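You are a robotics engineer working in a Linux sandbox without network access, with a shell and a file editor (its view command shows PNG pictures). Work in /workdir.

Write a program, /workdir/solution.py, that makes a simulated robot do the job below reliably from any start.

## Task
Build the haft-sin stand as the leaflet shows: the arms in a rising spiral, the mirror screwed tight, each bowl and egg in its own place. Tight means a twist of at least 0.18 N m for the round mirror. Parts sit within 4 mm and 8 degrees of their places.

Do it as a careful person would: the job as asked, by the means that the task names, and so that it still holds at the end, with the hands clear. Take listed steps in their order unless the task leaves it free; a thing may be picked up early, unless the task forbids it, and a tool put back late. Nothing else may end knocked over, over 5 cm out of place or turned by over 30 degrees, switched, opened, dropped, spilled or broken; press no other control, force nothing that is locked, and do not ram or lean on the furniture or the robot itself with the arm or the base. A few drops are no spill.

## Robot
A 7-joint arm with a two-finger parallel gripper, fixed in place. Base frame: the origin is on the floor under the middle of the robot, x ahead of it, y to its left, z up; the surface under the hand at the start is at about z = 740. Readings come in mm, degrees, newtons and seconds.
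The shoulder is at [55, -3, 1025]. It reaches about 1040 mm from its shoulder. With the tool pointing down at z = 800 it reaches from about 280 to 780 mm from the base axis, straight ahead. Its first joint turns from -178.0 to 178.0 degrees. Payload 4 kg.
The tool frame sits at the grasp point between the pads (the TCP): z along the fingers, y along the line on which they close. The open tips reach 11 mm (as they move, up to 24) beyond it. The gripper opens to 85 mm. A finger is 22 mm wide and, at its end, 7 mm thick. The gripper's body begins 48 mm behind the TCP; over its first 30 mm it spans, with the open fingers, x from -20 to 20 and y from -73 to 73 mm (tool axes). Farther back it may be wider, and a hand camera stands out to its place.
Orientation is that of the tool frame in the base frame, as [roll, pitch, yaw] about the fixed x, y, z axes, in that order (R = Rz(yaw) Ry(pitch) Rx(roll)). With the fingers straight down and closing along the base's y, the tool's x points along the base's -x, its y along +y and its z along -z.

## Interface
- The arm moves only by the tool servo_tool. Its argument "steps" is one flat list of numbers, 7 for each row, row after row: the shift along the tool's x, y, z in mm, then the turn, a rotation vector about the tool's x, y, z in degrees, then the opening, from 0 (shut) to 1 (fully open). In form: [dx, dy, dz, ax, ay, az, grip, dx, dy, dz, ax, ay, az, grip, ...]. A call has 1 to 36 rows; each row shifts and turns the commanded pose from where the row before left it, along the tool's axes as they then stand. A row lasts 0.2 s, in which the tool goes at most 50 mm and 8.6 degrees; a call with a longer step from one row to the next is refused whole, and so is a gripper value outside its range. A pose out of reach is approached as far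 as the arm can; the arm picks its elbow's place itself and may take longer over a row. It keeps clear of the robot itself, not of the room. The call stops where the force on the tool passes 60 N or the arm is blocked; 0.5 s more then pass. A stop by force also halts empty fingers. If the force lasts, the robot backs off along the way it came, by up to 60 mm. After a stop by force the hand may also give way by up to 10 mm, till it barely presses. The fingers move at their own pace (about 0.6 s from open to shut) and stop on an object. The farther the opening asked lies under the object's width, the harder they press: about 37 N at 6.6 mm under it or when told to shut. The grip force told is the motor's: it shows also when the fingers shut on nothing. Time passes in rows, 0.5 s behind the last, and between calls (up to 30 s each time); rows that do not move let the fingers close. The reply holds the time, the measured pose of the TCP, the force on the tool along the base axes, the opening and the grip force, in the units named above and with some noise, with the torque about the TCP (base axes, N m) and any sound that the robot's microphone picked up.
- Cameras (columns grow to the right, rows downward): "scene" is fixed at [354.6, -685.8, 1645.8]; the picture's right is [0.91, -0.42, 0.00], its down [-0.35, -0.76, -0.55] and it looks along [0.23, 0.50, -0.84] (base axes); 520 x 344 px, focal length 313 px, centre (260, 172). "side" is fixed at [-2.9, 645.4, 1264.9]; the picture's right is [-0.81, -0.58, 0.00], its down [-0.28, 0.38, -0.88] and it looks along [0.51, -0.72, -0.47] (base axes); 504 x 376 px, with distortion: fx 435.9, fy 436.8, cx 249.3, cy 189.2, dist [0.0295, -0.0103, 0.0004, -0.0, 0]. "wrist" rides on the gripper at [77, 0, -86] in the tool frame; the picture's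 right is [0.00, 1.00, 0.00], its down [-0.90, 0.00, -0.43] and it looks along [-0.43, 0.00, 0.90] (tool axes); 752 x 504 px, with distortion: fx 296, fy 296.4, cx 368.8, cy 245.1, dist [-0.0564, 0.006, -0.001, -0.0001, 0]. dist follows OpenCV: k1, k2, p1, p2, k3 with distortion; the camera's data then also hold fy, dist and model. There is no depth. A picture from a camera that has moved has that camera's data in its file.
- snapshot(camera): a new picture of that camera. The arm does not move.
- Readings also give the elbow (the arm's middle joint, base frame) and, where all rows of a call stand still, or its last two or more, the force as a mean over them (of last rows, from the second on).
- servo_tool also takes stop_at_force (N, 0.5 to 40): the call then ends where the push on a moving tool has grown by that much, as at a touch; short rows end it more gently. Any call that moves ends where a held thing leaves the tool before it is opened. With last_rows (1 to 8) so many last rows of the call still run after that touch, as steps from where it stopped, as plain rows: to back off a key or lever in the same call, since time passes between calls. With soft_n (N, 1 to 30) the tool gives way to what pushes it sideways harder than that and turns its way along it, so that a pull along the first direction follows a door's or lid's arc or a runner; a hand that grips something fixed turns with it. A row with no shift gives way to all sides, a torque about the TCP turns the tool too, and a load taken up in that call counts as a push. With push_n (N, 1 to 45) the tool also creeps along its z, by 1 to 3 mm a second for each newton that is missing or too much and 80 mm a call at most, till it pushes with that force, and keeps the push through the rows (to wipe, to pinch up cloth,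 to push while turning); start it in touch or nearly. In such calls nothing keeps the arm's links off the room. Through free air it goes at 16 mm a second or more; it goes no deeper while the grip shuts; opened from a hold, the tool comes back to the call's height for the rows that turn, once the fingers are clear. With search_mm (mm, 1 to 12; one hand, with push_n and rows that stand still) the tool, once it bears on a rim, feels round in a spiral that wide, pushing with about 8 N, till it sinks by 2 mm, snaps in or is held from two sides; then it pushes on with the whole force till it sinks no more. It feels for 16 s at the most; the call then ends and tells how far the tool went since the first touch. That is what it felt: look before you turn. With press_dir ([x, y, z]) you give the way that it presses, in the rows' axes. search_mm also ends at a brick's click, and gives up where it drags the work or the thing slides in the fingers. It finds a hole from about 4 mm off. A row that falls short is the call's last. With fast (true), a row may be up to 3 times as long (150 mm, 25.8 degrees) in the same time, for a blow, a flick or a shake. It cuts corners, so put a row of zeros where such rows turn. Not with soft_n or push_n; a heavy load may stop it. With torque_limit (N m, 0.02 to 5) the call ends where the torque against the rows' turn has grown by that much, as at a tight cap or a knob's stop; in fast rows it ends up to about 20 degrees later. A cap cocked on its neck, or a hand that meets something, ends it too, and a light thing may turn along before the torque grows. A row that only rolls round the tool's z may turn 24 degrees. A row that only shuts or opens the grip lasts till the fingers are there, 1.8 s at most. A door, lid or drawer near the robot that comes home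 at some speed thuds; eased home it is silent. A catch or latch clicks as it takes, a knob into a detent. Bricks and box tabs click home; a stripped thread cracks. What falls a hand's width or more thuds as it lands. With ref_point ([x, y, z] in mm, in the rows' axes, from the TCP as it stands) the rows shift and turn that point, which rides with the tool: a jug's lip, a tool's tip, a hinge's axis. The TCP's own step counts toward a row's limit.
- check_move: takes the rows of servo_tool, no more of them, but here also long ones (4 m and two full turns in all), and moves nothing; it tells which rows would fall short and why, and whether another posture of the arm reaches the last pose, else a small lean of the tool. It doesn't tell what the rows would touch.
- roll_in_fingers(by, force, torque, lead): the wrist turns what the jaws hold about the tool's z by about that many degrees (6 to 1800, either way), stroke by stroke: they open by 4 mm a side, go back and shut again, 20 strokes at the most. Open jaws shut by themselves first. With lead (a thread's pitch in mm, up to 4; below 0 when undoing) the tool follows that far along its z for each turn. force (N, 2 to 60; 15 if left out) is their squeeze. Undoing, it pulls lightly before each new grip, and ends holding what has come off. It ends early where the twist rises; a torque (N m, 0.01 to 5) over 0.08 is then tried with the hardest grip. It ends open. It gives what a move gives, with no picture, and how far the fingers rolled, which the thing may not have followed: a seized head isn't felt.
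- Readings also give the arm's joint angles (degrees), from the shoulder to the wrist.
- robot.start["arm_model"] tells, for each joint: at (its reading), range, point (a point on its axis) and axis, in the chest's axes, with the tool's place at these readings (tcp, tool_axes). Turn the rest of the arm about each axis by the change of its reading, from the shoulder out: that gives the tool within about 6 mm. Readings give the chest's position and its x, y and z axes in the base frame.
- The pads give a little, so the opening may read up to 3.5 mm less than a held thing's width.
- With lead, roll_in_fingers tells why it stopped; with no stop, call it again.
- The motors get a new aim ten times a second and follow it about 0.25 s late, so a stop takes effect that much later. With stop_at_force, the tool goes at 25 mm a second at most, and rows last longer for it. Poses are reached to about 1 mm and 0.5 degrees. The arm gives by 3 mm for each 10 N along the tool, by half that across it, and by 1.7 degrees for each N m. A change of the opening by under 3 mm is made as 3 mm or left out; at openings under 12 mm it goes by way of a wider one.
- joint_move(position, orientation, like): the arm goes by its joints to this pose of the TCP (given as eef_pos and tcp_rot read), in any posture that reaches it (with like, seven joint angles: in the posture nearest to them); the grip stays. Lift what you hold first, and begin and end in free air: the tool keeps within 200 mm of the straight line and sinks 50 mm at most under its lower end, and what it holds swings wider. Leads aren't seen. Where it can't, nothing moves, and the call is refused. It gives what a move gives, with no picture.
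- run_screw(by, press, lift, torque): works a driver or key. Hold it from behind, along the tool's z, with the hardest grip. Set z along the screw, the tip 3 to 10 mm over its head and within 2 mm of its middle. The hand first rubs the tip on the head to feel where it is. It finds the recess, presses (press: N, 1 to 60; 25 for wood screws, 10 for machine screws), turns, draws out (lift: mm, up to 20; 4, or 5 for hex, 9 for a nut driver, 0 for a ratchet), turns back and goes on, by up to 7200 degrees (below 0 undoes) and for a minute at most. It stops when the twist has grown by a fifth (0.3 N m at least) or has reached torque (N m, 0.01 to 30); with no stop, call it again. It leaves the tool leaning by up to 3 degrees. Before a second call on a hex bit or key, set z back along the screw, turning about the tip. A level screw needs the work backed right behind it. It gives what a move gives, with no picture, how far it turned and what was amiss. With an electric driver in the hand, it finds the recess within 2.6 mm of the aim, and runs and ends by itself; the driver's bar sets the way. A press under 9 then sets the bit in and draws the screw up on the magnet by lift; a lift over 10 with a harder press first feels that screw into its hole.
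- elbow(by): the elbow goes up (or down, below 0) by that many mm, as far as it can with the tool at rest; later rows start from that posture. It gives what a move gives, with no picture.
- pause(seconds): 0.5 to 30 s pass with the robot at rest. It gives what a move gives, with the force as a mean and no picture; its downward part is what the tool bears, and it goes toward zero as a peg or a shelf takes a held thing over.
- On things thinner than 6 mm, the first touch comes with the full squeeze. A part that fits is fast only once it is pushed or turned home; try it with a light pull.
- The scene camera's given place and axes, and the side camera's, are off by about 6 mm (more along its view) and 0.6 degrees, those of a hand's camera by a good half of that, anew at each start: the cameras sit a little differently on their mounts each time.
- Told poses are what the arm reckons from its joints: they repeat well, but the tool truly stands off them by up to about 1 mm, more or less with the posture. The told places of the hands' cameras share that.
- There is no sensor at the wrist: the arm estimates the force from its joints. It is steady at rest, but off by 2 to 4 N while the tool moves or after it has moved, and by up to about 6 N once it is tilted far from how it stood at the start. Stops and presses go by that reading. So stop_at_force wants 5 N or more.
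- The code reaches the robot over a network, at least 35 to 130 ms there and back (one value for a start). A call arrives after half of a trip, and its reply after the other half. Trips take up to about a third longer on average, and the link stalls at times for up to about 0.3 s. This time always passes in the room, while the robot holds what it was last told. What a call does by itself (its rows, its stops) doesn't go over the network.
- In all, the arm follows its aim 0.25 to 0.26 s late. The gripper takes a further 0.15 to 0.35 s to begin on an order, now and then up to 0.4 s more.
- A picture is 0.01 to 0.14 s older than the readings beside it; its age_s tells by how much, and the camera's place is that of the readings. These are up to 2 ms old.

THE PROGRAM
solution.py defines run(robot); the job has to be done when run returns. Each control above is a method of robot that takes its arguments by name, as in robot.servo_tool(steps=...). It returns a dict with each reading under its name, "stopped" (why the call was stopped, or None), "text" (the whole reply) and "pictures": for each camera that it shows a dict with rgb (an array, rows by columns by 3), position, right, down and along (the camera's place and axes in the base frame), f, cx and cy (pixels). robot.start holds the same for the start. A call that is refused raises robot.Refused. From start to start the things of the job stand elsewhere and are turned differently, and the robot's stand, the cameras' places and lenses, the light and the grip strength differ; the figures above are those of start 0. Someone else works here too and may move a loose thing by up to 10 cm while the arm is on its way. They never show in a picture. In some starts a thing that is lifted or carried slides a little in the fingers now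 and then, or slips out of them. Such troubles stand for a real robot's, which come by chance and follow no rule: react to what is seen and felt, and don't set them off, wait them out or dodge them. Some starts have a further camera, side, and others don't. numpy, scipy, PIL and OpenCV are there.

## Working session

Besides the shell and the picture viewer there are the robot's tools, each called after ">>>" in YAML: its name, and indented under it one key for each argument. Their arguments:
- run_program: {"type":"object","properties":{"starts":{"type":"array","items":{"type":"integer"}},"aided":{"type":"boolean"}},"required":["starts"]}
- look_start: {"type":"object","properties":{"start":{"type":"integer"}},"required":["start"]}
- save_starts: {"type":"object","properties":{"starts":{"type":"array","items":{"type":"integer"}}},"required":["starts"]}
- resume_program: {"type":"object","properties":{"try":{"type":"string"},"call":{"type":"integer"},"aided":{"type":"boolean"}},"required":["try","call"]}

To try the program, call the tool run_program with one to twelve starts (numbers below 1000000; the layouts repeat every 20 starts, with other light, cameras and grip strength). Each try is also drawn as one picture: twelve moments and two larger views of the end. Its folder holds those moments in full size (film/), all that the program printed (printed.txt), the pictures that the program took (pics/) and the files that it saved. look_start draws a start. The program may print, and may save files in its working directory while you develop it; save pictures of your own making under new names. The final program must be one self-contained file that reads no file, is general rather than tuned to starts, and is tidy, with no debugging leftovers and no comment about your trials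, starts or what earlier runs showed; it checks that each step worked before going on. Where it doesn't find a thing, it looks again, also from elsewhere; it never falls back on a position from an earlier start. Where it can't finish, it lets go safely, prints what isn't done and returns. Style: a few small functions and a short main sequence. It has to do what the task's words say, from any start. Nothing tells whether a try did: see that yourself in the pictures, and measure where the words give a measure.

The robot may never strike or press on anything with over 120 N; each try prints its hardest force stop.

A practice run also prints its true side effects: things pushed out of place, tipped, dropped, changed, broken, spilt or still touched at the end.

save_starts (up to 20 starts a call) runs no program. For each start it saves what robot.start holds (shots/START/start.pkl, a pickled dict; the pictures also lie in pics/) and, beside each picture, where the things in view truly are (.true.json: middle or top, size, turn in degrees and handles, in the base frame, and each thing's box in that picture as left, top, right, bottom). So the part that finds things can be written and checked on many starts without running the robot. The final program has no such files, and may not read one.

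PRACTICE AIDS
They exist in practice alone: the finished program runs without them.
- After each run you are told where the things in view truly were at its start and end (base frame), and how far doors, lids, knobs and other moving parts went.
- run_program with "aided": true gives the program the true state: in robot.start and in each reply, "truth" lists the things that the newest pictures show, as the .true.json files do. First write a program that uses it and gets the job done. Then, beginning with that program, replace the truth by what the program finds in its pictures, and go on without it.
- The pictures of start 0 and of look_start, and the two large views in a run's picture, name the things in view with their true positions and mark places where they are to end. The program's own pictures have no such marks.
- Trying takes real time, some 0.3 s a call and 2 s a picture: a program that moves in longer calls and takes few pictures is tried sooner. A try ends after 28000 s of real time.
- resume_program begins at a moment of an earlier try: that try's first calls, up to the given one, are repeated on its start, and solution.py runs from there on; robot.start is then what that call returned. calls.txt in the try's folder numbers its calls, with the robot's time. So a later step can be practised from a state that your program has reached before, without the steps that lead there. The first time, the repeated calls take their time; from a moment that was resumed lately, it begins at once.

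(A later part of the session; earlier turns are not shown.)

```bash
cd /workdir; cat dev/src/d_vision.py dev/src/e_scene.py
```

```text
# ---------------------------------------------------------------- seeing

def sample(image, pixels):
    """The image at pixels given as column + 1j * row."""
    at = np.atleast_2d(pixels)
    if not at.size:
        return np.zeros(pixels.shape + image.shape[2:])
    values = cv2.remap(image, at.real.astype(np.float32), at.imag.astype(np.float32), cv2.INTER_LINEAR)
    return values.reshape(pixels.shape + image.shape[2:])


def edge_field(lab):
    """For each pixel the doubled angle of its edge's normal, as a vector that fades where there is no edge."""
    gx, gy = (cv2.Sobel(lab, -1, *order, scale=1 / 8) for order in ((1, 0), (0, 1)))
    xx, yy, xy = (cv2.GaussianBlur(product.sum(2), (0, 0), 0.7) for product in (gx * gx, gy * gy, gx * gy))
    return np.dstack([xx - yy, 2 * xy]) / (xx + yy + 2.5)[..., None]


class Eye:
    """The wrist camera; mount is how it stands off its told pose."""

    def __init__(self, hand):
        self.hand, self.mount, self.calibrated = hand, np.eye(4), False

    def look(self):
        self.hand.rest()
        picture = self.hand.robot.snapshot(camera="wrist")["pictures"]["wrist"]
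        return View(self, picture, self.hand.pose, self.hand.width)


class View:
    """One picture of the wrist camera, with the hand masked out."""

    def __init__(self, eye, picture, tool, width):
        self.eye, self.lens, self.tool = eye, picture, tool
        axes = Rotation.from_matrix(np.array([picture[k] for k in ("right", "down", "along")]).T)
        self.told = frame(picture["position"], axes.as_matrix())
        lab = cv2.cvtColor(np.float32(picture["rgb"]) / 255, cv2.COLOR_RGB2Lab)
        self.lab = cv2.GaussianBlur(lab * np.float32([0.6, 1, 1]), (0, 0), 0.6)
        self.field = edge_field(self.lab)
        self.free = np.zeros(lab.shape[:2], np.uint8)
        self.free[5:-5, 5:-5] = 1
        for points in finger_boxes(round(width)) + [box([-20, -40, -75], [20, 40, -48], 80)]:
            self.cover(apply(tool, points))
        self.beside_hand = self.free.copy()

    @property
    def pose(self):
        return self.told @ self.eye.mount

    def project(self, points):
        pose, lens = self.pose, self.lens
        q = (points - pose[:3, 3]) @ pose[:3, :3]
        w = (q[..., 0] + 1j * q[..., 1]) / np.maximum(q[..., 2], 0.2 * norm(q, axis=-1))
        k1, k2, p1, p2, k3 = lens.get("dist", [0] * 5)
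        rr = abs(w) ** 2
        w = w * (1 + rr * (k1 + rr * (k2 + rr * k3))) + 2 * (p2 + 1j * p1) * rr + (p2 - 1j * p1) * w ** 2
        return lens["f"] * w.real + lens["cx"] - 0.5 + 1j * (lens.get("fy", lens["f"]) * w.imag + lens["cy"] - 0.5)

    def cover(self, points):
        pixels = self.project(points)
        cv2.fillConvexPoly(self.free, cv2.convexHull(np.int32(np.c_[pixels.real, pixels.imag])), 0)

    def behind(self, parts):
        """Masks these parts out, too, and no others."""
        self.free, ring = self.beside_hand.copy(), unit(np.arange(0, 360, 20))
        for part in parts:
            for x, y, radius, *heights in part.shape.solids:
                self.cover(apply(part.pose, np.vstack([[x, y, z] + (radius + 2) * ring for z in heights])))
        return self

    def outline(self, shape, pose):
        """Which of the shape's points show as edges, with their pixels and their normals in the picture."""
        points, normals, tangents = shape.edges
        eye = apply(inv(pose), self.pose[:3, 3])
        sight = points - eye
        facing = (normals * sight).sum(1) / norm(sight, axis=1)
        sharp = tangents.any(1)
        seen = np.flatnonzero(np.where(sharp, facing < 0, abs(facing) < 0.05))
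        for z, radius in shape.discs:
            share = (z - eye[2]) / sight[seen, 2]
            seen = seen[(share > 1) | (norm(eye[:2] + share[:, None] * sight[seen, :2], axis=1) > radius)]
        tangents = np.where(sharp[seen, None], tangents[seen], np.cross(normals[seen], sight[seen]) / 500)
        pixels, ahead = self.project(apply(pose, np.array([points[seen], points[seen] + 0.2 * tangents])))
        keep = np.unique(pixels.real // 2.5 + 1j * (pixels.imag // 2.5), return_index=True)[1]
        keep = keep[sample(self.free, pixels[keep]) > 0]
        return seen[keep], pixels[keep], 1j * np.exp(1j * np.angle(ahead - pixels))[keep]

    def gold(self, pixels, normals, pose):
        """How clearly a thin gold or gleaming line, at the distance of this pose, runs through the pixels."""
        across = normals * np.clip(550 / apart(pose, self.pose), 1.5, 4)
        middle, left, right = (sample(self.lab, pixels + k * across)[..., ::2] for k in (0, 1, -1))
        return (middle - np.maximum(left, right)).max(-1)

    def match(self, shape, pose, reach):
        """The outline's points, the edges found for them within reach pixels, and their normals."""
        seen, pixels, normals = self.outline(shape, pose)
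        offsets = np.arange(-reach - 0.5, reach + 0.51, 0.25)
        across, gilt = normals[:, None], seen < shape.gilt
        profiles = pixels[:, None] + offsets * across
        strength = norm(sample(self.lab, profiles + across / 2) - sample(self.lab, profiles - across / 2), axis=2)
        strength[gilt] = self.gold(profiles[gilt], across[gilt], pose)
        likeliest = (strength * np.exp(-0.5 * (offsets / reach) ** 2)).argmax(1)
        strength = strength * (abs(offsets - offsets[likeliest, None]) < 1.1)
        weight = np.maximum(strength - 0.7 * strength.max(1, keepdims=True), 1e-9)
        shift = weight @ offsets / weight.sum(1)
        keep = (strength.max(1) > 2) & (abs(shift) < reach)
        return shape.edges[0, seen[keep]], (pixels + shift * normals)[keep], normals[keep]


def edge_scores(views, shape, pose, shifts):
    """For each shift of the pose and each point of the outline, how well an edge follows it: 1 at best."""
    scores = []
    for view in views:
        seen, _, normals = view.outline(shape, pose)
        pixels, gilt = view.project(apply(pose, shape.edges[0, seen]) + shifts[:, None]), seen < shape.gilt
        score = (sample(view.field, pixels) @ [1, -1j] * normals ** 2).real
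        if apart(view.pose, pose) < 250:  # from farther off the gold does not show
            score[:, gilt] *= np.clip(0.6 + view.gold(pixels[:, gilt], normals[gilt], pose) / 8, 0.4, 1)
        scores.append(score)
    return np.hstack(scores)


def lattice(span, step=1.5, heights=(0,)):
    steps = np.arange(-span, span + 0.1, step)
    return np.stack(np.meshgrid(steps, steps, heights), -1).reshape(-1, 3)


def support(views, shape, pose):
    """The share of the outline that shows in the pictures: near 0 for chance."""
    scores = edge_scores(views, shape, pose, lattice(0))
    return scores.sum() / (scores.size + 5)


def evidence(views, shape, pose, shifts=lattice(0)):
    """For each shift, how much speaks for the pose. Unlike the support, it does not gain from hidden edges."""
    return (edge_scores(views, shape, pose, shifts) - 0.3).sum(1)


LEVEL = (10, 10, 0, 0, 0, 10)


def fit(views, shape, pose, play=LEVEL, reaches=(4, 2.5, 1.5), mount=False):
    """The pose that lays the outline on the pictures' edges.

    play: the expected errors along and about the part's axes. With mount, the camera's is fitted too.
    """
    eye, scale = views[0].eye, np.r_[play, mount * np.array([4, 4, 7, 0.4, 0.4, 0.4])]
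    scale[5] *= len(shape.turns) > 1
    first_mount, x = eye.mount, np.zeros(np.count_nonzero(scale))

    def posed(x):
        change = np.zeros(12)
        change[scale > 0] = x * scale[scale > 0]
        if mount:
            eye.mount = first_mount @ nudge(change[6:])
        return pose @ nudge(change[:6])

    def misses(x):
        guess = posed(x)
        return np.concatenate([0.5 * x] + [((view.project(apply(guess, points)) - found) / normals).real
                                           for view, (points, found, normals) in zip(views, matches)])

    for reach in reaches:
        matches = [view.match(shape, posed(x), reach) for view in views]
        x = least_squares(misses, x, loss="cauchy", f_scale=reach / 4, xtol=1e-3, ftol=1e-4, max_nfev=15).x
    return posed(x)


def ranked(scored):
    """Pairs of a support and a pose, the best supported first."""
    return sorted(scored, key=lambda pair: -pair[0])


def best_fit(views, shape, poses, shifts=lattice(0), play=LEVEL, reaches=(4, 2.5, 1.5), starts=1):
    """Fits from the likeliest of these poses and their shifts; gives the support and the pose."""
    scores = np.array([evidence(views, shape, pose, shifts) for pose in poses])
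    likeliest = [frame(shifts[scores[i].argmax()]) @ poses[i] for i in np.argsort(-scores.max(1))[:starts]]
    fits = [fit(views, shape, pose, play, reaches[k:]) for pose in likeliest for k in (0, 1)]
    best = max(fits, key=lambda pose: evidence(views, shape, pose)[0])
    return support(views, shape, best), best


def standing_fit(views, shape, spot, centre, span):
    """The support and the pose of a part that stands on its floor, with this spot of it near the centre."""
    poses = [upright(*centre[:2], shape.floor, yaw) @ frame([-spot[0], -spot[1], 0]) for yaw in shape.turns]
    return best_fit(views, shape, poses, lattice(span))


def attitudes(shape):
    """The ways in which a part may have come to lie."""
    if shape is ARM:
        return [turn("ZY", angles) for angles in product(range(0, 360, 6), range(-30, 31, 10))]
    if shape is MIRROR:
        return [turn("ZX", angles) for angles in product(range(0, 360, 12), (0, 40, 70, 90, 105))]
    return [turn("ZX", [yaw, pitch]) for pitch in range(0, 121 if shape is EGG else 181, 20)
            for yaw in np.arange(0, 360, 360 / (1 + int(17 * np.sin(np.radians(pitch)))))]


def free_fit(views, shape, spot, centre, heights, starts):
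    """The support and the pose of a part that lies in any way, with this spot of it near the centre."""
    poses = [frame(centre, rotation) @ frame(-np.array(spot[:3])) for rotation in attitudes(shape)]
    return best_fit(views, shape, poses, lattice(6 if shape is ARM else 15, 3, heights), (8, 8, 8, 12, 12, 8),
                    (6, 4, 2.5, 1.5), starts)


def showing(views, point, count=3):
    """The views that show a point best: unhidden, from near and from above."""
    def cost(view):
        ray = view.pose[:3, 3] - point
        return norm(ray) ** 3 / ray[2] ** 2
    ring = point + 25 * unit(np.arange(0, 360, 60))
    return sorted((v for v in views if sample(v.free, v.project(ring)).all()), key=cost)[:count]


def circle_scores(views, grid, radius):
    """For each point of a level grid, how well the pictures show a circle of this radius around it."""
    total, weights = np.zeros((*grid.shape[:2], 2)), np.full(grid.shape[:2], 0.1)
    for view in views:
        near = np.ix_(abs(grid[:, 0, 1] - view.pose[1, 3]) < 420, abs(grid[0, :, 0] - view.pose[0, 3]) < 420)
        pixels, ray = view.project(grid[near]), view.pose[:3, 3] - grid[near]
        weight = sample(view.free, pixels) * (ray[..., 2] / norm(ray, axis=2)) ** 4
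        total[near] += weight[..., None] * edge_field(sample(view.lab, pixels))
        weights[near] += weight
    field, step = np.float32(total / weights[..., None]), norm(grid[0, 1] - grid[0, 0])
    span = step * np.arange(-radius // step - 3, radius // step + 5)
    w = span + 1j * span[:, None]
    kernel = np.exp(2j * np.angle(w) - 0.5 * ((abs(w) - radius) / 1.5) ** 2)
    return cv2.filter2D(field[..., 0], -1, kernel.real) + cv2.filter2D(field[..., 1], -1, kernel.imag)


def circle_centres(views, heights, radius, count):
    """The likeliest centres of level circles of this radius at these heights."""
    eyes = np.array([view.pose[:2, 3] for view in views])
    xs, ys = (np.arange(low - 420, high + 420, 1.5) for low, high in zip(eyes.min(0), eyes.max(0)))
    score = np.array([circle_scores(views, np.dstack(np.meshgrid(xs, ys, z)), radius) for z in heights])
    peaks = np.argwhere(score == maximum_filter(score, (3, 15, 15)))
    levels, rows, columns = peaks[np.argsort(-score[tuple(peaks.T)])[:count]].T
    return np.c_[xs[columns], ys[rows], np.take(heights, levels)]


def search(views, shape, count):
    """Poses at which the shape may stand, each with its support, the best first."""
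    return ranked(standing_fit(near, shape, spot, centre, 1.5) for spot in shape.circles
                  for centre in circle_centres(views, [shape.floor + spot[2]], spot[3], count)
                  if (near := showing(views, centre)))


def search_anywhere(views, shape):
    """Poses at which the shape may lie, at any height and in any way, the best first."""
    return ranked(free_fit(near, shape, spot, centre, (-7, 0, 7), 1) for spot in shape.circles
                  for centre in circle_centres(views, range(754, 930, 14), spot[3], 40)
                  if len(near := showing(views, centre)) > 1)


def colour(views, pose):
    """The colour of an egg, or of what is in a bowl."""
    spots = apply(pose, np.vstack([r * unit(np.arange(0, 360, 15)) for r in (5, 9, 12)]) + 37 * UP)
    near = showing(views, spots.mean(0)) or views
    return np.median(np.vstack([sample(view.lab, view.project(spots)) for view in near]), 0)


# ---------------------------------------------------------------- where the parts are

class Scene:
    """Finds the parts and keeps their poses."""

    def __init__(self, hand):
        self.hand, self.eye = hand, Eye(hand)
        self.base, self.mirror = Part("the base", BASE), Part("the mirror", MIRROR)
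        self.arms = [Part("an arm", ARM) for _ in BOWLS]
        self.bowls = [Part(name, FILLED.get(name, BOWL)) for name in BOWLS]
        self.eggs = [Part(name, EGG) for name in EGG_HOLES]
        self.parts = [*self.arms, self.mirror, *self.bowls, *self.eggs]
        self.spots = []                            # where arms lay; parts can be set down there
        self.offsets = cycle((0, 7, -14, -7, 14))  # each survey is taken from elsewhere

    def known(self, without=None):
        return [p for p in [self.base, *self.parts] if p.pose is not None and p is not without]

    def solids(self, without, near, within=190):
        solids = np.vstack([p.solids() for p in self.known(without)])
        return solids[norm(solids[:, :2] - near[:2, 3], axis=1) < within]

    def off_slab(self, points):
        """The least distance from these points to the slab."""
        beyond = abs(apply(inv(self.base.pose), points) - [50, 0, 0]) - [110, 95, 22]
        return norm(np.maximum(beyond, 0), axis=1).min()

    def room(self, part, pose):
        """How far the part would keep from the others at this pose."""
        mine = Part("", part.shape, pose).solids()
        return (beside(mine, self.solids(part, pose)) - mine[:, 2:3]).min(initial=50)

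    def place_of(self, part):
        """Where the mirror, a bowl or an egg belongs, in the frame of the base."""
        if part in self.bowls:
            ring = inv(self.base.pose) @ self.arms[self.bowls.index(part)].pose @ frame([82, 0, 5])
            return frame(ring[:3, 3])
        return frame([137, EGG_HOLES[part.name], 12] if part in self.eggs else [0, 0, 133])

    def survey(self):
        """Pictures of the whole table in front of the robot."""
        stations = list(zip(np.linspace(-60, 100, 12) + next(self.offsets), cycle([(460, -20), (600, -15)])))
        views = []
        for azimuth, (radius, pitch) in stations[::1 if self.hand.polar(self.hand.pose)[1] < 20 else -1]:
            self.hand.travel(self.hand.from_polar(radius, azimuth, 1080, pitch=pitch), 1080)
            views.append(self.eye.look())
        return views

    def views_of(self, point, stations):
        """Pictures of a point from stations: the hand's yaw, its lean and its distance."""
        views = []
        for yaw, lean, distance in stations:
            rotation = pointing(heading(point - self.hand.shoulder) + yaw, lean)
            pose = self.hand.eased(frame(point - rotation @ [30, 0, distance], rotation))
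            self.hand.travel(lifted(pose, headroom(apply(pose, hand_points(85)), self.solids(None, pose), 50)))
            views.append(self.eye.look())
        return views

    def move_stand(self, pose):
        for part in self.parts:
            if part.placed:
                part.pose = pose @ inv(self.base.pose) @ part.pose
        self.base.pose = pose

    def calibrate(self, views):
        """Finds the base, and by its outline how the camera sits on the hand; gives the close views."""
        trials = []
        for _, pose in search(views, BASE, 20)[:5]:
            self.eye.mount, near = np.eye(4), showing(views, pose[:3, 3], 4)
            if near:
                pose = fit(near, BASE, pose, reaches=(8, 6, 4, 2.5, 1.5), mount=True)
                trials.append((support(near, BASE, pose), pose, self.eye.mount, near))
        print("D base", np.round([t[0] for t in trials], 2))  #D
        if not trials or ranked(trials)[0][0] < 0.6:
            raise Trouble("the base is not to be seen")
        _, self.base.pose, self.eye.mount, near = ranked(trials)[0]
        near += self.views_of(apply(self.base.pose, np.array([70, 0, 22])),
                              [(0, 15, 260), (80, 0, 190), (155, 10, 200), (0, 0, 190), (-80, 0, 190),
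                               (-155, 10, 300), (-90, 20, 300)])
        self.base.pose = fit(near, BASE, self.base.pose, reaches=(8, 6, 4, 2.5, 1.5, 1.5), mount=True)
        print("D calibrated", xy(self.base.pose), change_between(np.eye(4), self.eye.mount), np.round([support([v], BASE, self.base.pose) for v in near], 2).tolist())  #D
        if min(support([view], BASE, self.base.pose) for view in near[-7:]) < 0.55:
            raise Trouble("the base has moved while it was measured")
        self.eye.calibrated = True
        return near[-7:]

    def check_base(self, view):
        """Measures the base anew, as far as it shows; it has to be about where it was."""
        views = [view.behind(self.known())]
        if len(view.outline(BASE, self.base.pose)[0]) > 60:
            score, pose = best_fit(views, BASE, [self.base.pose], play=(0.08, 0.08, 0, 0, 0, 0.04))
            loose, moved = best_fit(views, BASE, [pose], play=(2, 2, 0, 0, 0, 0.7), reaches=(6, 4, 2.5, 1.5))
            print("D   base", len(view.outline(BASE, self.base.pose)[0]), round(score, 2), change_between(self.base.pose, pose)[[0, 1, 5]], round(loose, 2), change_between(self.base.pose, moved)[[0, 1, 5]])  #D
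            if score < max(0.35, loose - 0.15):
                raise Trouble("the base is not where it was")
            self.move_stand(pose)

    def inspect(self):
        """Measures the base, which has to be about where it was, and what is on it; gives the views."""
        views = self.views_of(apply(self.base.pose, np.array([30, 0, 90])),
                              [(90, 10, 200), (0, 25, 200), (0, 0, 230), (-90, 10, 200)])
        score, pose = best_fit([view.behind(self.known()) for view in views], BASE, [self.base.pose], lattice(4.5))
        print("D inspect", round(score, 2), change_between(self.base.pose, pose)[[0, 1, 5]])  #D
        if score < 0.5:
            raise Trouble("the base is not where it was")
        self.move_stand(pose)
        if all(arm.placed for arm in self.arms):
            for part in [self.mirror] * (not self.mirror.placed) + self.bowls[::-1] + self.eggs:
                if part.pose is None or not part.on_tray():
                    self.check_place(views, part)
            for arm, bowl in zip(self.arms, self.bowls):
                if bowl.pose is not None and bowl.on_tray():
                    self.measure_arm(views, arm)
        return views

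    def from_above(self, views, pose):
        """The views, without what stands higher on the stand than this pose."""
        higher = [p for p in self.parts if p.placed and p.pose[2, 3] > pose[2, 3] + 8]
        return [view.behind(higher) for view in views]

    def measure_arm(self, views, arm):
        """An arm has some play on the post, and the top one can tip off it until the mirror is on."""
        score, pose = best_fit(self.from_above(views, arm.pose), ARM, [arm.pose], play=(1, 1, 0, 0, 0, 4),
                               reaches=(8, 4, 2.5, 1.5))
        print("D   arm", round(score, 2), change_between(arm.pose, pose))  #D
        if score > 0.3:
            arm.pose = pose
        elif arm is self.arms[-1] and not self.mirror.placed:
            arm.placed = False

    def check_place(self, views, part):
        """Settles whether a part sits in its place; the mirror may still stand high on its thread."""
        goal = self.base.pose @ self.place_of(part)
        poses = [goal @ upright(0, 0, 0, yaw) for yaw in part.shape.turns]
        play = 2, 2, 3 * (part is self.mirror), 0, 0, 5
        score, pose = best_fit(self.from_above(views, goal), part.shape, poses, play=play)
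        part.placed = score > 0.48 and norm((pose - goal)[:2, 3]) < 3
        print("D   sits", part.name, round(score, 2), change_between(goal, pose)[:3])  #D
        if score > 0.48:
            part.pose = pose

    def behind_post(self, point):
        """How far a point lies toward the leaflet, which stands square to the way the arms lay."""
        axis = [*self.spots, self.base.pose][0][:3, 0]
        return (self.base.pose[:3, 3] - point) @ axis * np.sign(axis @ self.base.pose[:3, 0])

    def may_lie(self, part, pose, slack=12):
        """Whether a stray part could be so: in reach, before the leaflet, on something and not in another part."""
        middle = part.shape.middle(pose)
        points = apply(inv(self.base.pose) @ pose, part.shape.edges[0])
        gap = (points[:, 2] - 22 * (abs(points[:, :2] - [50, 0]) < [105, 90]).all(1)).min()
        return (self.behind_post(middle[:3, 3]) < 135 and 230 < self.hand.polar(frame(middle[:3, 3]))[0] < 900
                and gap > -slack and (gap < 2 * slack or self.room(part, pose) < 5)
                and clearance(middle[None, :3, 3], self.solids(part, middle)) > 0)

    def look_closely(self, parts, centre):
        """Which of these parts is the likeliest to lie near this point: the support, the pose and the part."""
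        views, fits = self.views_of(centre, [(90, -10, 150), (0, 15, 150), (-90, -10, 150)]), [(0, 0, None, None)]
        for shape, part in {part.shape: part for part in parts}.items():
            score, pose = free_fit(views, shape, shape.circles[0], centre, range(-18, 19, 6), 6)
            standing = standing_fit(views, shape, shape.circles[0], centre, 9)
            print("D   close", part.name, round(score, 2), round(standing[0], 2), shape.spot(pose), round(tilt(pose)), round(shape.lowest(pose)), self.may_lie(part, pose))  #D
            if standing[0] > score - 0.06 and self.may_lie(part, standing[1]):
                score, pose = standing
            if self.may_lie(part, pose):
                fits.append((evidence(views, shape, pose)[0], score, pose, part))
        return ranked(fits)[0][1:]

    def leads(self, views, part, hints):
        """The points at which a stray part may be, the likeliest first."""
        yield from hints
        tried = []
        for score, pose in search_anywhere(views, part.shape):
            centre = part.shape.spot(pose)
            if score > 0.3 and self.may_lie(part, pose, 24) and all(norm(centre - other) > 15 for other in tried):
                print("D   lead", round(score, 2), centre, round(tilt(pose)))  #D
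                tried.append(centre)
                yield centre

    def find_stray(self, views, parts, hints):
        """Looks for one of these parts, wherever and however it may lie."""
        found = [(0.47, None, parts[0])]
        for centre in islice(self.leads(views, parts[0], hints), len(hints) + 4):
            found.append(self.look_closely(parts, centre))
            if found[-1][0] > 0.55:
                break
        _, pose, part = ranked(found)[0]
        part.pose = pose

    def tell_apart(self, views, parts):
        """Gives the bowls, or the eggs, the poses on the trays at which their colours are."""
        parts = [p for p in parts if p.name in COLOURS and (p.pose is None or p.on_tray())]
        poses = [p.pose for p in parts if p.pose is not None]
        if poses:
            misfit = [[norm(colour(views, pose) - COLOURS[p.name]) for pose in poses] for p in parts]
            chosen = dict(zip(*linear_sum_assignment(np.square(misfit))))
            for i, part in enumerate(parts):
                part.pose = poses[chosen[i]] if i in chosen else None
            print("D", *[f"{parts[i].name} {misfit[i][j]:.0f};" for i, j in chosen.items()])  #D

    def find_standing(self, views, shape, parts):
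        """Finds those of these parts, all of one kind, that stand on a tray."""
        for part in parts:
            part.pose = None
        for score, pose in search(views, shape, 30):
            part = next((p for p in parts if p.pose is None), None)
            if part and score > 0.4 and self.room(part, pose) > -4 and self.off_slab(pose[None, :3, 3]) > 0:
                print("D", part.name[-3:], round(score, 2), xy(pose), end="; ")  #D
                part.pose = pose
        print()  #D
        self.tell_apart(views, parts)

    def find_base(self, views):
        """Measures the base where it was, or else where the survey shows it; gives the close views."""
        if not self.eye.calibrated:
            return self.calibrate(views)
        with suppress(Trouble):
            return self.inspect()
        unmoved = support(showing(views, self.base.pose[:3, 3]) or views, BASE, self.base.pose), self.base.pose
        self.move_stand(ranked([unmoved, *search(views, BASE, 20)])[0][1])
        return self.inspect()

    def find_all(self):
        """Looks for the base and for all loose parts. One that has changed its place is looked at closely."""
        before, views = [part.pose for part in self.known()], self.survey()
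        close = [view.behind([]) for view in self.find_base(views)]
        for shape, kind in (ARM, self.arms), (EGG, self.eggs), (BOWL, self.bowls), (MIRROR, [self.mirror]):
            loose = [part for part in kind if not part.placed]
            hints = [shape.spot(part.pose) for part in loose if part.pose is not None and not part.on_tray()]
            if loose:
                self.find_standing(views, shape, loose)
            for part in loose:
                if before and part.pose is not None and min(apart(part.pose, old) for old in before) > 5:
                    hints.insert(0, shape.spot(part.pose))
                    part.pose = None
            if missing := [part for part in loose if part.pose is None]:
                self.find_stray(views + close, missing, hints)
                self.tell_apart(views, loose)
```

>>> resume_program:
  try: "043_start82"
  call: 166

```text
start 82: the program ran to its end; ended at 770 s after 202 calls; force stops 0; side effects: none; picture: runs/044_start82/film.png
truly, at the start (base frame, mm): marble base middle [381.0, 480.0, 814.0], turned -69.0 degrees; ring arm middle [29.0, 612.0, 753.0], turned -136.0 degrees; ring arm middle [70.0, 565.0, 753.0], turned 44.0 degrees; ring arm middle [116.0, 521.0, 753.0], turned -136.0 degrees; ring arm middle [-17.0, 657.0, 753.0], turned 44.0 degrees; ring arm middle [104.0, 771.0, 753.0], turned -136.0 degrees; ring arm middle [146.0, 724.0, 753.0], turned 44.0 degrees; ring arm middle [191.0, 680.0, 753.0], turned -136.0 degrees; small bowl of garlic middle [663.0, 214.0, 776.0], turned -44.0 degrees; small bowl of wheat sprouts middle [540.0, 211.0, 774.0], turned -44.0 degrees; small bowl of samanu pudding middle [540.0, 335.0, 762.0], turned -44.0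 degrees; small bowl of senjed berries middle [417.0, 209.0, 766.0], turned -44.0 degrees; small bowl of apple middle [602.0, 151.0, 776.0], turned -44.0 degrees; small bowl of sumac middle [602.0, 274.0, 766.0], turned -44.0 degrees; small bowl of coins middle [478.0, 272.0, 764.0], turned -44.0 degrees; red painted egg middle [451.0, 75.0, 773.0], turned -44.0 degrees
truly, at the end (base frame, mm): marble base middle [381.0, 480.0, 814.0], turned -69.0 degrees; ring arm middle [29.0, 612.0, 753.0], turned -136.0 degrees; ring arm middle [70.0, 565.0, 753.0], turned 44.0 degrees; ring arm middle [116.0, 521.0, 753.0], turned -136.0 degrees; ring arm middle [-17.0, 657.0, 753.0], turned 44.0 degrees; ring arm middle [387.0, 482.0, 781.0], turned -159.0 degrees; ring arm middle [146.0, 724.0, 753.0], turned 44.0 degrees; ring arm middle [193.0, 682.0, 753.0], turned 43.0 degrees; small bowl of garlic middle [663.0, 214.0, 776.0], turned -44.0 degrees; small bowl of wheat sprouts middle [540.0, 211.0, 774.0], turned -44.0 degrees; small bowl of samanu pudding middle [540.0, 335.0, 762.0], turned -44.0 degrees; small bowl of senjed berries middle [417.0, 209.0, 766.0], turned -44.0 degrees; small bowl of apple middle [602.0, 151.0, 776.0], turned -44.0 degrees; small bowl of sumac middle [602.0, 274.0, 766.0], turned -44.0 degrees; small bowl of coins middle [478.0, 272.0, 764.0], turned -44.0 degrees; red painted egg middle [451.0, 75.0, 773.0], turned -44.0 degrees
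build reached []
```

```bash
cd /workdir; cat runs/044_start82/log.txt | cut -c1-220 | tail -40
```

```text
D inspect 0.92 [ 0.1 -0.2  0. ]
D arm 0.72 [113.9 693.6  43.4]; D arm 0.71 [-48.8 626.7  43.5]; D arm 0.7 [  60.1  642.6 -136.7]; D arm 0.69 [ 38.5 534.6  43.7]; D arm 0.68 [ 147.2  550.6 -136.6]; 
D   lead 0.77 [403.1 542.  774.9] 2
D   close an arm 0.73 0.43 [402.4 541.8 775.3] 1 761 True
D egg 0.87 [496.1  31.1   0. ]; D egg 0.82 [450.7  75.2   0. ]; D egg 0.81 [360.5 163.9   0. ]; D egg 0.78 [406.1 120.    0. ]; 
D yellow egg 7; blue egg 5; red egg 5; pink egg 5;
D uts 0.82 [601.9 274.6   0. ]; D anu 0.78 [539.9 335.2   0. ]; D jed 0.75 [417.4 209.2   0. ]; D lic 0.74 [478.2 272.1   0. ]; D ple 0.7 [662.9 213.9   0. ]; D mac 0.69 [602.8 150.9   0. ]; D ins 0.64 [541.1 211.6   0. 
D sprouts 10; samanu 8; senjed 7; garlic 5; apple 9; sumac 5; coins 18;
D ror 0.56 [519.  110.2 135.8]; 
D pick an arm 2.3 34 [584.  63. 789. 181.   0.  91.] 563.8
D   locate 0.68 0.68 [ 0.3 -0.4 -0.1]
D   locate 0.68 0.68 [-0.  -0.1  0.1]
D   locate 0.65 0.55 [ 0.  -0.   0.1]
D   grip 34.4 37.5 [ 0.1  0.2  0.   0.4  0.3 -0.2]
D   park 17 0 [659.  81. 773. 180.   0. 103.]
D   carry [931, 931, 806, 806, 804, 804, 804]
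D   lower -0.6 [-0.3 -0.2  0.6  0.1 -0.1  0.1] [-0.3, 0.5, 2.2] True
D inspect 0.92 [0. 0. 0.]
D arm 0.7 [161.4 651.4  43.3]; D arm 0.69 [114.  693.6  43.5]; D arm 0.68 [  60.2  642.1 -136.7]; D arm 0.68 [ 147.1  550.8 -136.6]; D arm 0.67 [-48.8 626.3  43.4]; D arm 0.67 [ 38.2 534.3  43.3]; 
D egg 0.86 [496.3  31.6   0. ]; D egg 0.81 [360.  164.2   0. ]; D egg 0.81 [405.8 119.8   0. ]; D egg 0.8 [451.3  75.6   0. ]; 
D yellow egg 10; blue egg 7; red egg 8; pink egg 6;
D uts 0.8 [602.6 274.5   0. ]; D anu 0.77 [416.7 209.1   0. ]; D jed 0.76 [539.8 335.    0. ]; D lic 0.72 [664.3 214.1   0. ]; D ple 0.7 [602.9 150.7   0. ]; D mac 0.7 [478.7 272.4   0. ]; D ins 0.65 [541.3 211.1   0. ];
D sprouts 7; samanu 10; senjed 7; garlic 8; apple 9; sumac 6; coins 13;
D ror 0.57 [518.6 110.  135.6]; 
build reached []
```

>>> resume_program:
  try: "043_start84"
  call: 453

```text
start 84: the program ran to its end; ended at 3022 s after 1151 calls; force stops 0; side effects: none; picture: runs/045_start84/film.png
truly, at the start (base frame, mm): marble base middle [558.0, -91.0, 814.0], turned -100.0 degrees; ring arm middle [390.0, 284.0, 753.0], turned -179.0 degrees; ring arm middle [389.0, 220.0, 753.0], turned 1.0 degrees; ring arm middle [392.0, 157.0, 753.0], turned -179.0 degrees; ring arm middle [386.0, 347.0, 753.0], turned 1.0 degrees; ring arm middle [552.0, 350.0, 753.0], turned -179.0 degrees; ring arm middle [551.0, 287.0, 753.0], turned 1.0 degrees; ring arm middle [555.0, 224.0, 753.0], turned -179.0 degrees; small bowl of garlic middle [579.0, -508.0, 776.0], turned -92.0 degrees; small bowl of wheat sprouts middle [494.0, -418.0, 774.0], turned -92.0 degrees; small bowl of samanu pudding middle [585.0, -335.0, 762.0], turned -92.0 degrees; small bowl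 of senjed berries middle [409.0, -329.0, 766.0], turned -92.0 degrees; small bowl of apple middle [491.0, -505.0, 776.0], turned -92.0 degrees; small bowl of sumac middle [582.0, -421.0, 766.0], turned -92.0 degrees; small bowl of coins middle [497.0, -332.0, 764.0], turned -92.0 degrees; red painted egg middle [333.0, -444.0, 773.0], turned -92.0 degrees
truly, at the end (base frame, mm): marble base middle [567.0, -74.0, 814.0], turned -105.0 degrees; ring arm middle [637.0, -49.0, 853.0], turned 61.0 degrees; ring arm middle [574.0, -76.0, 783.0], turned 165.0 degrees; ring arm middle [581.0, -113.0, 797.0], turned -143.0 degrees; ring arm middle [649.0, -116.0, 825.0], turned -41.0 degrees; ring arm middle [614.0, -131.0, 811.0], turned -92.0 degrees; ring arm middle [659.0, -80.0, 839.0], turned 9.0 degrees; ring arm middle [599.0, -47.0, 867.0], turned 113.0 degrees; small bowl of garlic middle [678.0, -141.0, 853.0], turned -31.0 degrees; small bowl of wheat sprouts middle [536.0, -67.0, 809.0], turned 102.0 degrees; small bowl of samanu pudding middle [550.0, -136.0, 811.0], turned -70.0 degrees; small bowl of senjed berries middle [612.0, -169.0, 829.0], turned -136.0 degrees; small bowl of apple middle [697.0, -73.0, 867.0], turned -155.0 degrees; small bowl of sumac middle [655.0, -15.0, 871.0], turned -116.0 degrees; small bowl of coins middle [585.0, -11.0, 883.0], turned -136.0 degrees; red painted egg middle [501.0, 14.0, 779.0], turned -124.0 degrees
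build reached []
Trouble: the base is not where it was
build reached []
The stand is built.
```

```bash
cd /workdir; cat runs/045_start84/log.txt | cut -c1-220 | head -90
```

```text
D   park 2 0 [545.  24. 823. 180.   0. 157.]
D   carry [979, 979, 966, 966, 894, 864, 854, 854, 854, 854, 854, 854, 854, 854]
D   lower -25.2 [ 0.1 -0.6 25.2  0.1 -0.  -0. ] [-0.8, 0.5, -0.2] True
D inspect 0.62 [-3.9 -9.   3.4]
D   arm 0.69 [-2.  -4.9  0.   0.   0.   1.9]
D   arm 0.72 [-4.9 -1.5  0.   0.   0.   1.8]
D   arm 0.46 [-0.5  6.6  0.   0.   0.  -3.9]
D   arm 0.38 [-2.1 -9.6  0.   0.   0.   9.2]
D   arm 0.8 [3.3 3.3 0.  0.  0.  2. ]
D   arm 0.81 [ 3.9 -0.6  0.   0.   0.   2.3]
D   arm 0.56 [ 0.1 -4.6  0.   0.   0.   2.4]
D egg 0.84 [ 330.7 -512.5    0. ]; D egg 0.82 [ 335.1 -320.8    0. ]; D egg 0.8 [ 332.3 -448.6    0. ]; D egg 0.8 [ 333.7 -384.6    0. ]; 
D yellow egg 5; blue egg 2; red egg 1; pink egg 4;
D uts 0.77 [ 585.2 -335.9    0. ]; D anu 0.77 [ 581.4 -422.9    0. ]; D jed 0.74 [ 494.5 -333.4    0. ]; D lic 0.73 [ 408.  -330.6    0. ]; D ple 0.62 [ 580.4 -510.4    0. ]; D mac 0.61 [ 493.2 -507.5    0. ]; D ins 0.6 
D sprouts 4; samanu 6; senjed 5; garlic 3; apple 3; sumac 3; coins 6;
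D   close sprouts 0.77 0.75 [ 491.3 -417.   775.9] 1 743 True
D sprouts 4; samanu 6; senjed 5; garlic 3; apple 3; sumac 3; coins 6;
D ror 0.46 [556.1 220.9   1.7]; 
build reached []
D pick the mirror 0.0 28 [543.  24. 778. 180.   0. 158.] 1105.0
D   locate 0.61 0.61 [-0.6 -3.3 -0.6]
D   locate 0.62 0.61 [-0.   0.1 -0.7]
D   locate 0.64 0.64 [-0.  -0.  -0.1]
D   grip 28.0 43.0 [-0.1 -0.   0.4  0.2  0.3  0. ]
D insert [561.  -9. 910. 180.   0.  -9.] 10.9
D   carry [809, 809, 809, 809, 809, 809, 809, 809, 833, 907, 921, 934, 934, 934]
D   hold [0.41, 0.47] [-1.5  0.3 -2.7  0. ] 27.6
D   base 160 0.81 [-1.8 -3.9  1.9] 0.81 [-1.8 -3.9  1.9]
D   hover [ 0.2  0.2 -0.2 -0.2  0.2 -0.3]
D   lower -3.1 [-1.1 -1.2  3.1  0.1 -0.3  0.1] [-0.5, 3.2, -0.5] True
D -0.04 D -0.28 D -0.06 D -0.23 D -0.03 D -0.10 D   mirror 0.6 [-0.   1.3  0.1] z, lag, facing [874.2  12.2 -67.5]
D -0.13 D -0.13 D -0.06 D -0.10 D -0.06 D -0.12 D   mirror 0.65 [-0.1  1.2  0.2] z, lag, facing [876.   -0.4 -67.7]
D -0.20 D -0.21 D -0.15 D -0.12 D -0.07 D -0.10 D   mirror 0.63 [0.1 1.5 0.1] z, lag, facing [875.7   3.7 -63.8]
D -0.25 D -0.31 D -0.13 D -0.02 D 0.01 D -0.09 D   mirror 0.62 [-0.2  1.4 -0.4] z, lag, facing [875.   -0.9 -64.2]
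D -0.07 D -0.10 D -0.04 D -0.15 D -0.13 D 0.06 D   mirror 0.63 [-0.   1.2 -1.4] z, lag, facing [874.4  -2.9 -67. ]
D -0.07 D -0.21 D -0.19 D -0.06 D -0.15 D -0.09 D   mirror 0.61 [-0.   1.3 -1.7] z, lag, facing [874.   -5.  -71.7]
D -0.07 D 0.07 D 0.01 D -0.20 D -0.17 D -0.24 D -0.22 D   mirror 0.67 [-0.5  1.2 -1.5] z, lag, facing [873.7   3.5 -68. ]
D -0.02 D -0.23 D -0.32 D -0.26 D -0.25 D -0.31 D   mirror 0.63 [-0.2  1.2 -1.8] z, lag, facing [872.9  -1.5 -69.5]
D -0.24 D -0.29 D -0.06 D 0.26 D 0.14 D 0.23 D 0.39 D   mirror 0.59 [-0.6  0.2 -1.7] z, lag, facing [873.1  32.4  -0.2]
D inspect 0.11 [ 1.9 -2.1 -0.6]
Trouble: the base is not where it was
D time 1805.1 [ 596.1  -21.3 1021.9] 47.6
D inspect 0.1 [-1.8 -1.3 -0. ]
D inspect 0.85 [-1.1 -2.1  0.1]
D   arm 0.7 [ 2.3  4.6  0.   0.   0.  -2.1]
D   arm 0.72 [ 4.7  0.6  0.   0.   0.  -1.6]
D   arm 0.79 [ 0.7 -6.4  0.   0.   0.   3.3]
D   arm 0.78 [ 3.6  8.9  0.   0.   0.  -9.5]
D   arm 0.81 [-3.2 -2.6  0.   0.   0.  -3.7]
D   arm 0.83 [-3.6  0.4  0.   0.   0.  -3.5]
D   arm 0.8 [ 0.6  4.5  0.   0.   0.  -3.8]
D egg 0.84 [ 331.4 -513.     0. ]; D egg 0.84 [ 335.2 -320.7    0. ]; D egg 0.77 [ 335.7 -385.9    0. ]; D egg 0.76 [ 333.3 -449.8    0. ]; 
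D yellow egg 8; blue egg 3; red egg 3; pink egg 5;
D uts 0.77 [ 580.7 -421.2    0. ]; D anu 0.76 [ 583.8 -336.2    0. ]; D jed 0.75 [ 494.9 -332.3    0. ]; D lic 0.74 [ 408.2 -331.6    0. ]; D ple 0.65 [ 579.  -508.5    0. ]; D mac 0.63 [ 489.6 -418.     0. ]; D ins 0.6 
D sprouts 2; samanu 3; senjed 5; garlic 4; apple 4; sumac 4; coins 11;
build reached []
D pick sprouts 3.3 56 [ 599.  -44.  781.  180.    0. -106.] 1971.0
D   locate 0.83 0.83 [-1.4 -0.5  0. ]
D   locate 0.85 0.85 [ 0. -0.  0.]
D   locate 0.83 0.79 [-0.  -0.1  0. ]
D   grip 54.7 42.6 [ 0.4 -0.2 -0.3 -0.   0.2  0.2]
D insert [482.  -8. 816. 180.   0.  54.] 6.5
D   carry [857, 857, 857, 857, 857, 880, 880, 945, 945, 945, 887, 969, 969, 969]
D   hold [0.76, 0.75] [ 0.   0.  -0.9 -0. ] 54.7
D   base 179 0.85 [-0.3 -1.1 -0. ] 0.85 [-0.3 -1.1 -0. ]
D   hover [ 0.2 -0.1  0.4  0.1 -0.  -0. ]
D   lower -0.4 [-0.1 -0.3  0.4 -0.1  0.  -0. ] [2.4, -1.7, -0.2] True
D   placed 0.76 [-0.1  0.4  0.   0.   0.   0. ]
D pick samanu 5.6 56 [621. -33. 781. 180.  12. 163.] 2056.4
D   locate 0.8 0.8 [ 0.7 -2.5 -0. ]
D   locate 0.81 0.82 [ 0.1 -0.  -0. ]
D   locate 0.82 0.82 [ 0.1 -0.  -0. ]
D   grip 55.6 42.5 [ 0.7 -0.1 -0.4  0.4  0.2 -0.1]
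D insert [509. -15. 830. 180.  12. 161.] 10.7
D   carry [814, 855, 938, 938, 970, 979, 979]
D   hold [0.83, 0.83] [-0.  -0.6  0.4 -0. ] 55.2
D   base 408 0.77 [ 1.5 -0.2 -0.1] 0.78 [ 1.6 -0.2 -0.1]
D   hover [ 0.7  0.2  0.8  0.1 -0.4  0.1]
D   lower 5.6 [-0.7  0.2 -5.6  0.1 -0.4  0.1] [1.4, -0.4, -0.4] True
D   search None
D   lower -0.0 [-0.2 -0.5  0.  -0.4 -0.8 -1.7] [1.0, 0.2, 1.5] True
D   placed 0.87 [ 0.4  0.5  0.   0.   0.  -0. ]
D pick senjed 0.0 56 [ 481.  -44.  781.  180.    0. -126.] 2147.0
D   locate 0.89 0.89 [-1.1 -3.3 -0. ]
D   locate 0.89 0.88 [ 0.1  0.1 -0. ]
D   locate 0.88 0.85 [ 0.   0.1 -0. ]
D   grip 54.7 42.7 [-0.4 -0.2  0.1 -0.1  0.1  0.3]
D insert [578. -17. 844. 180.   0. 163.] 7.2
D   carry [857, 857, 857, 857, 857, 857, 857, 857, 857, 857, 857, 857, 893, 982, 982]
D   hold [0.77, 0.78] [ 0.  -0.8 -1.5  0. ] 54.7
```

View /workdir/runs/045_start84/film.png

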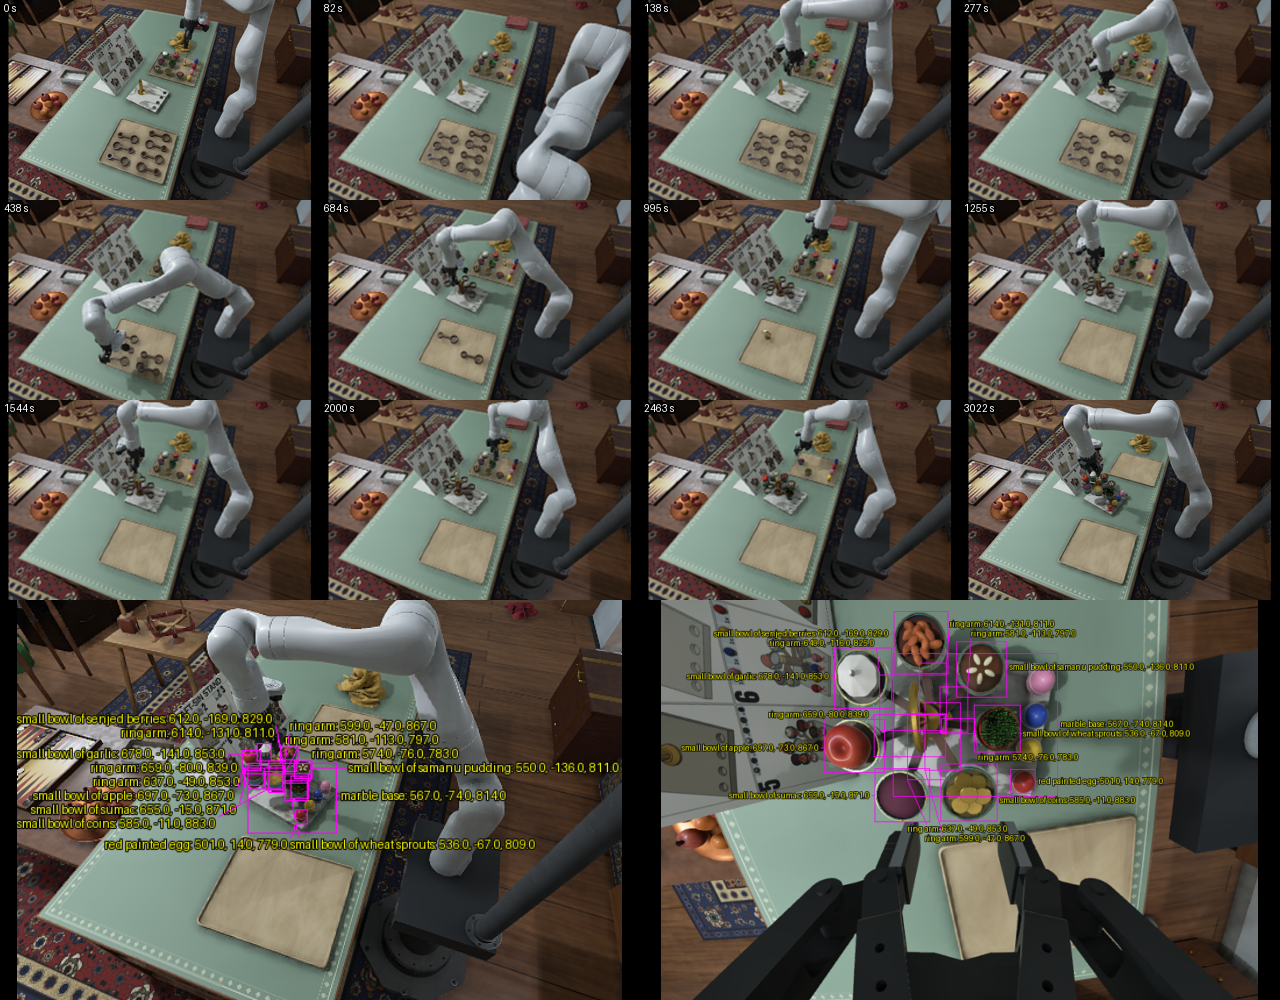

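```bash
cd /workdir; for d in runs/03* runs/04*; do f=$d/log.txt; [ -f $f ] || continue; n=$(grep -c "lag, facing" $f); [ $n -gt 0 ] || continue; echo "== $d ($n) grip $(grep -m1 'D   grip' $f | awk '{print $4}')"; grep -A1 "lag, facing" $f | grep -v "^--" | tail -3 | sed 's/D //g; s/z, lag, facing//' | cut -c1-150; done
```

```text
== runs/031_start10 (9) grip 21.6
-0.05 0.17 0.03 0.16 0.39 0.36 0.46 tight -0.006666666666666667 [-179.8, 0.0, 37.3] 906.4
  mirror 0.67 [ 0.3 -0.  -0.4]  [874.4  32.9  -9.3]
  base 1148 0.85 [-0.  0. -0.] 0.85 [-0.  0. -0.]
== runs/031_start12 (9) grip 37.6
-0.02 0.10 0.11 0.23 0.21 0.25 0.31 0.44 tight -0.0033333333333333335 [-179.9, 0.5, -139.6] 905.6
  mirror 0.64 [ 0.2  0.6 -0.1]  [873.6  32.5 -12.2]
  base 1119 0.87 [-0. -0.  0.] 0.87 [-0. -0.  0.]
== runs/031_start13 (9) grip 41.7
0.13 0.15 0.07 0.26 0.36 0.44 0.82 tight 0.06999999999999999 [180.0, 0.4, -112.1] 904.6
  mirror 0.61 [0.4 0.5 1.1]  [872.6  31.6  -5.3]
  base 1115 0.86 [ 0. -0.  0.] 0.86 [ 0. -0.  0.]
== runs/031_start14 (9) grip 37.7
0.04 0.02 0.05 0.03 0.23 0.33 tight -0.10999999999999999 [-179.7, -0.3, 88.4] 906.3
  mirror 0.67 [ 0.6  0.2 -0.1]  [874.3  32.4  -2.1]
  base 1208 0.9 [-0.  0. -0.] 0.9 [-0.  0. -0.]
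== runs/031_start15 (9) grip 30.2
0.15 0.24 0.34 0.42 0.47 0.68 tight 0.15333333333333332 [179.9, -0.3, 98.5] 904.6
  mirror 0.59 [0.5 0.  1.3]  [872.6  31.3  -1. ]
  base 1189 0.87 [-0. -0.  0.] 0.87 [-0. -0.  0.]
== runs/031_start16 (9) grip 45.1
0.14 0.17 0.24 0.44 0.27 0.45 0.37 0.69 tight 0.12666666666666668 [-179.7, 0.1, -83.7] 904.6
  mirror 0.65 [-1.1  0.   0.6]  [872.6  31.7 -16.5]
  base 1147 0.84 [-0.  0.  0.] 0.84 [-0.  0.  0.]
== runs/031_start7 (9) grip 39.9
0.26 0.11 0.18 0.38 0.46 0.63 tight 0.12333333333333334 [-179.7, 0.1, -67.5] 904.5
  mirror 0.64 [-0.3  0.1  1.7]  [872.5  31.7  -1.3]
  base 1132 0.88 [-0. -0.  0.] 0.88 [-0. -0. -0.]
== runs/031_start8 (9) grip 36.8
0.02 0.04 -0.04 0.38 tight -0.09333333333333334 [-179.6, 0.1, 93.9] 906.8
  mirror 0.64 [ 0.2  0.1 -0.7]  [874.8  32.9  -6.7]
  base 1213 0.86 [-0. -0. -0.] 0.86 [-0.  0.  0.]
== runs/031_start9 (9) grip 32.2
0.04 0.14 0.19 0.43 0.46 0.43 0.71 tight 0.07333333333333333 [-180.0, 0.0, 15.8] 907.1
  mirror 0.41 [-0.1 -0.6  0.5]  [875.1  23.  -40.6]
  base 1206 0.87 [-0. -0.  0.] 0.87 [-0. -0.  0.]
== runs/036_start16 (9) grip 44.3
0.13 0.07 0.08 0.06 -0.01 0.15   mirror 0.67 [ 0.2  0.2 -0.1]  [872.3  -1.8 -76. ]
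0.11 0.22 0.21 0.23 0.71   mirror 0.67 [-0.5 -0.2  0.8]  [872.3  31.3 -14.1]
inspect 0.85 [ 0.9 -0.3 -0.4]
== runs/036_start5 (9) grip 41.6
0.02 0.31 0.09 -0.01 0.18 0.10 0.23   mirror 0.51 [ 0.4 -0.2 -0.4]  [874.4   0.6  79.5]
0.01 0.25 0.51 0.72   mirror 0.5 [ 0.2 -0.   1.3]  [873.6  32.   14.2]
inspect 0.84 [ 0.1  0.8 -0.3]
== runs/036_start9 (9) grip 31.2
0.14 0.05 0.13 0.13 -0.01 0.14   mirror 0.54 [ 0.5 -0.2  1. ]  [872.8   0.5  79.7]
0.20 0.11 0.44 0.44 0.58   mirror 0.61 [-0.3 -0.5 -0.1]  [874.   32.6   7. ]
inspect 0.87 [ 0.3  1.  -0.4]
== runs/037_start36 (9) grip 38.3
0.12 0.14 0.08 0.06 0.06 -0.04   mirror 0.61 [-0.6  0.2 -4.6]  [876.2   0.4 -74.2]
0.12 -0.06 0.22 0.23 0.62   mirror 0.62 [-0.7 -0.4 -1.7]  [875.1  33.6 -10.1]
inspect 0.81 [ 0.3 -0.2  0.1]
== runs/037_start37 (9) grip 32.1
-0.00 0.08 0.07 0.06 0.04 0.06   mirror 0.63 [-0.1  0.3 -0.2]  [871.8   0.1 -79.3]
-0.02 0.10 0.13 0.41 0.27 0.40 0.51   mirror 0.6 [-0.3  0.7  0.7]  [872.4  32.2 -10.1]
inspect 0.84 [-0.3 -0.2 -0.8]
== runs/037_start38 (9) grip 22.3
-0.16 -0.19 -0.11 -0.07 -0.11 -0.15   mirror 0.56 [ 0.5 -0.1  1. ]  [872.3   0.2  78.2]
-0.12 -0.03 0.04 0.36   mirror 0.66 [ 0.3 -0.2  1. ]  [872.4  31.7  -9.2]
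inspect 0.87 [ 0.1  0.6 -0.1]
== runs/037_start39 (9) grip 25.2
-0.12 -0.18 -0.17 -0.20 -0.18 -0.20   mirror 0.62 [-0.4  0.3 -0.3]  [873.2  -0.4 -75.8]
-0.04 0.00 -0.02 0.12 0.20 0.24 0.27   mirror 0.63 [-0.9  0.2 -0.2]  [873.9  32.5  -6.6]
inspect 0.85 [ 0.4 -0.1 -0. ]
== runs/038_start62 (9) grip 21.1
-0.05 -0.08 -0.06 -0.14 -0.03 -0.17   mirror 0.55 [ 0.3 -0.3  1.1]  [872.7  -1.1  81.4]
-0.17 -0.08 -0.01 0.46   mirror 0.6 [ 0.6 -0.2  1. ]  [873.1  31.8  -6.1]
inspect 0.87 [-0.4  0.4 -0.2]
== runs/038_start63 (9) grip 41.3
0.01 0.11 0.22 0.17 0.08 0.14   mirror 0.55 [ 0.9 -0.5  0.4]  [873.1  -0.7  78.9]
0.15 0.16 0.49   mirror 0.56 [ 0.8 -0.5  1.8]  [872.5  31.4  21.5]
inspect 0.87 [-0.7  0.7 -0.4]
== runs/038_start65 (9) grip 36.8
0.11 0.06 -0.12 0.06 -0.04 0.21   mirror 0.55 [ 0.1 -0.  -1.5]  [875.7   0.9  78.1]
-0.02 0.07 0.11 0.40 0.54   mirror 0.53 [ 0.3 -2.3 -2.4]  [876.4  34.4 -14.8]
inspect 0.84 [ 1.1  2.  -1.2]
== runs/038_start66 (9) grip 20.5
-0.11 0.03 -0.01 0.02 -0.04 -0.18   mirror 0.64 [0.6 0.9 0.7]  [872.4  -1.2 -60.1]
0.02 -0.12 -0.04 0.16 0.35 0.38 0.52   mirror 0.63 [0.4 0.9 1. ]  [873.1  32.3   9.5]
inspect 0.87 [-0.4 -0.5  0. ]
== runs/038_start67 (9) grip 39.8
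-0.06 0.02 -0.04 0.00 0.09 0.03   mirror 0.62 [-0.5 -0.2  1.3]  [872.3   0.7 -75. ]
0.03 0.07 0.07 0.44 0.34 0.47 0.62   mirror 0.64 [0.3 1.2 0.6]  [872.7  32.   -6.2]
inspect 0.85 [-1.9 -0.3 -2.7]
== runs/038_start68 (10) grip 39.8
0.14 0.35 0.09 0.29 0.33 0.49   mirror 0.59 [-0.4  0.   0.5]  [872.6  30.5  10.4]
0.26 0.91   mirror 0.63 [0.1 0.2 1.5]  [872.6  31.5 -17.5]
inspect 0.84 [-0.   0.3 -0.3]
== runs/038_start70 (9) grip 31.9
0.09 0.17 0.24 0.01 -0.03 0.05   mirror 0.58 [ 0.6 -0.2  1.8]  [872.3  -0.   79.2]
0.14 0.05 0.29 0.35 0.22 0.64   mirror 0.66 [-0.4  0.7  1. ]  [873.2  32.4 -23.5]
inspect 0.9 [ 0.4 -0.5 -1.2]
== runs/045_start84 (9) grip 43.0
-0.02 -0.23 -0.32 -0.26 -0.25 -0.31   mirror 0.63 [-0.2  1.2 -1.8]  [872.9  -1.5 -69.5]
-0.24 -0.29 -0.06 0.26 0.14 0.23 0.39   mirror 0.59 [-0.6  0.2 -1.7]  [873.1  32.4  -0.2]
inspect 0.11 [ 1.9 -2.1 -0.6]
```

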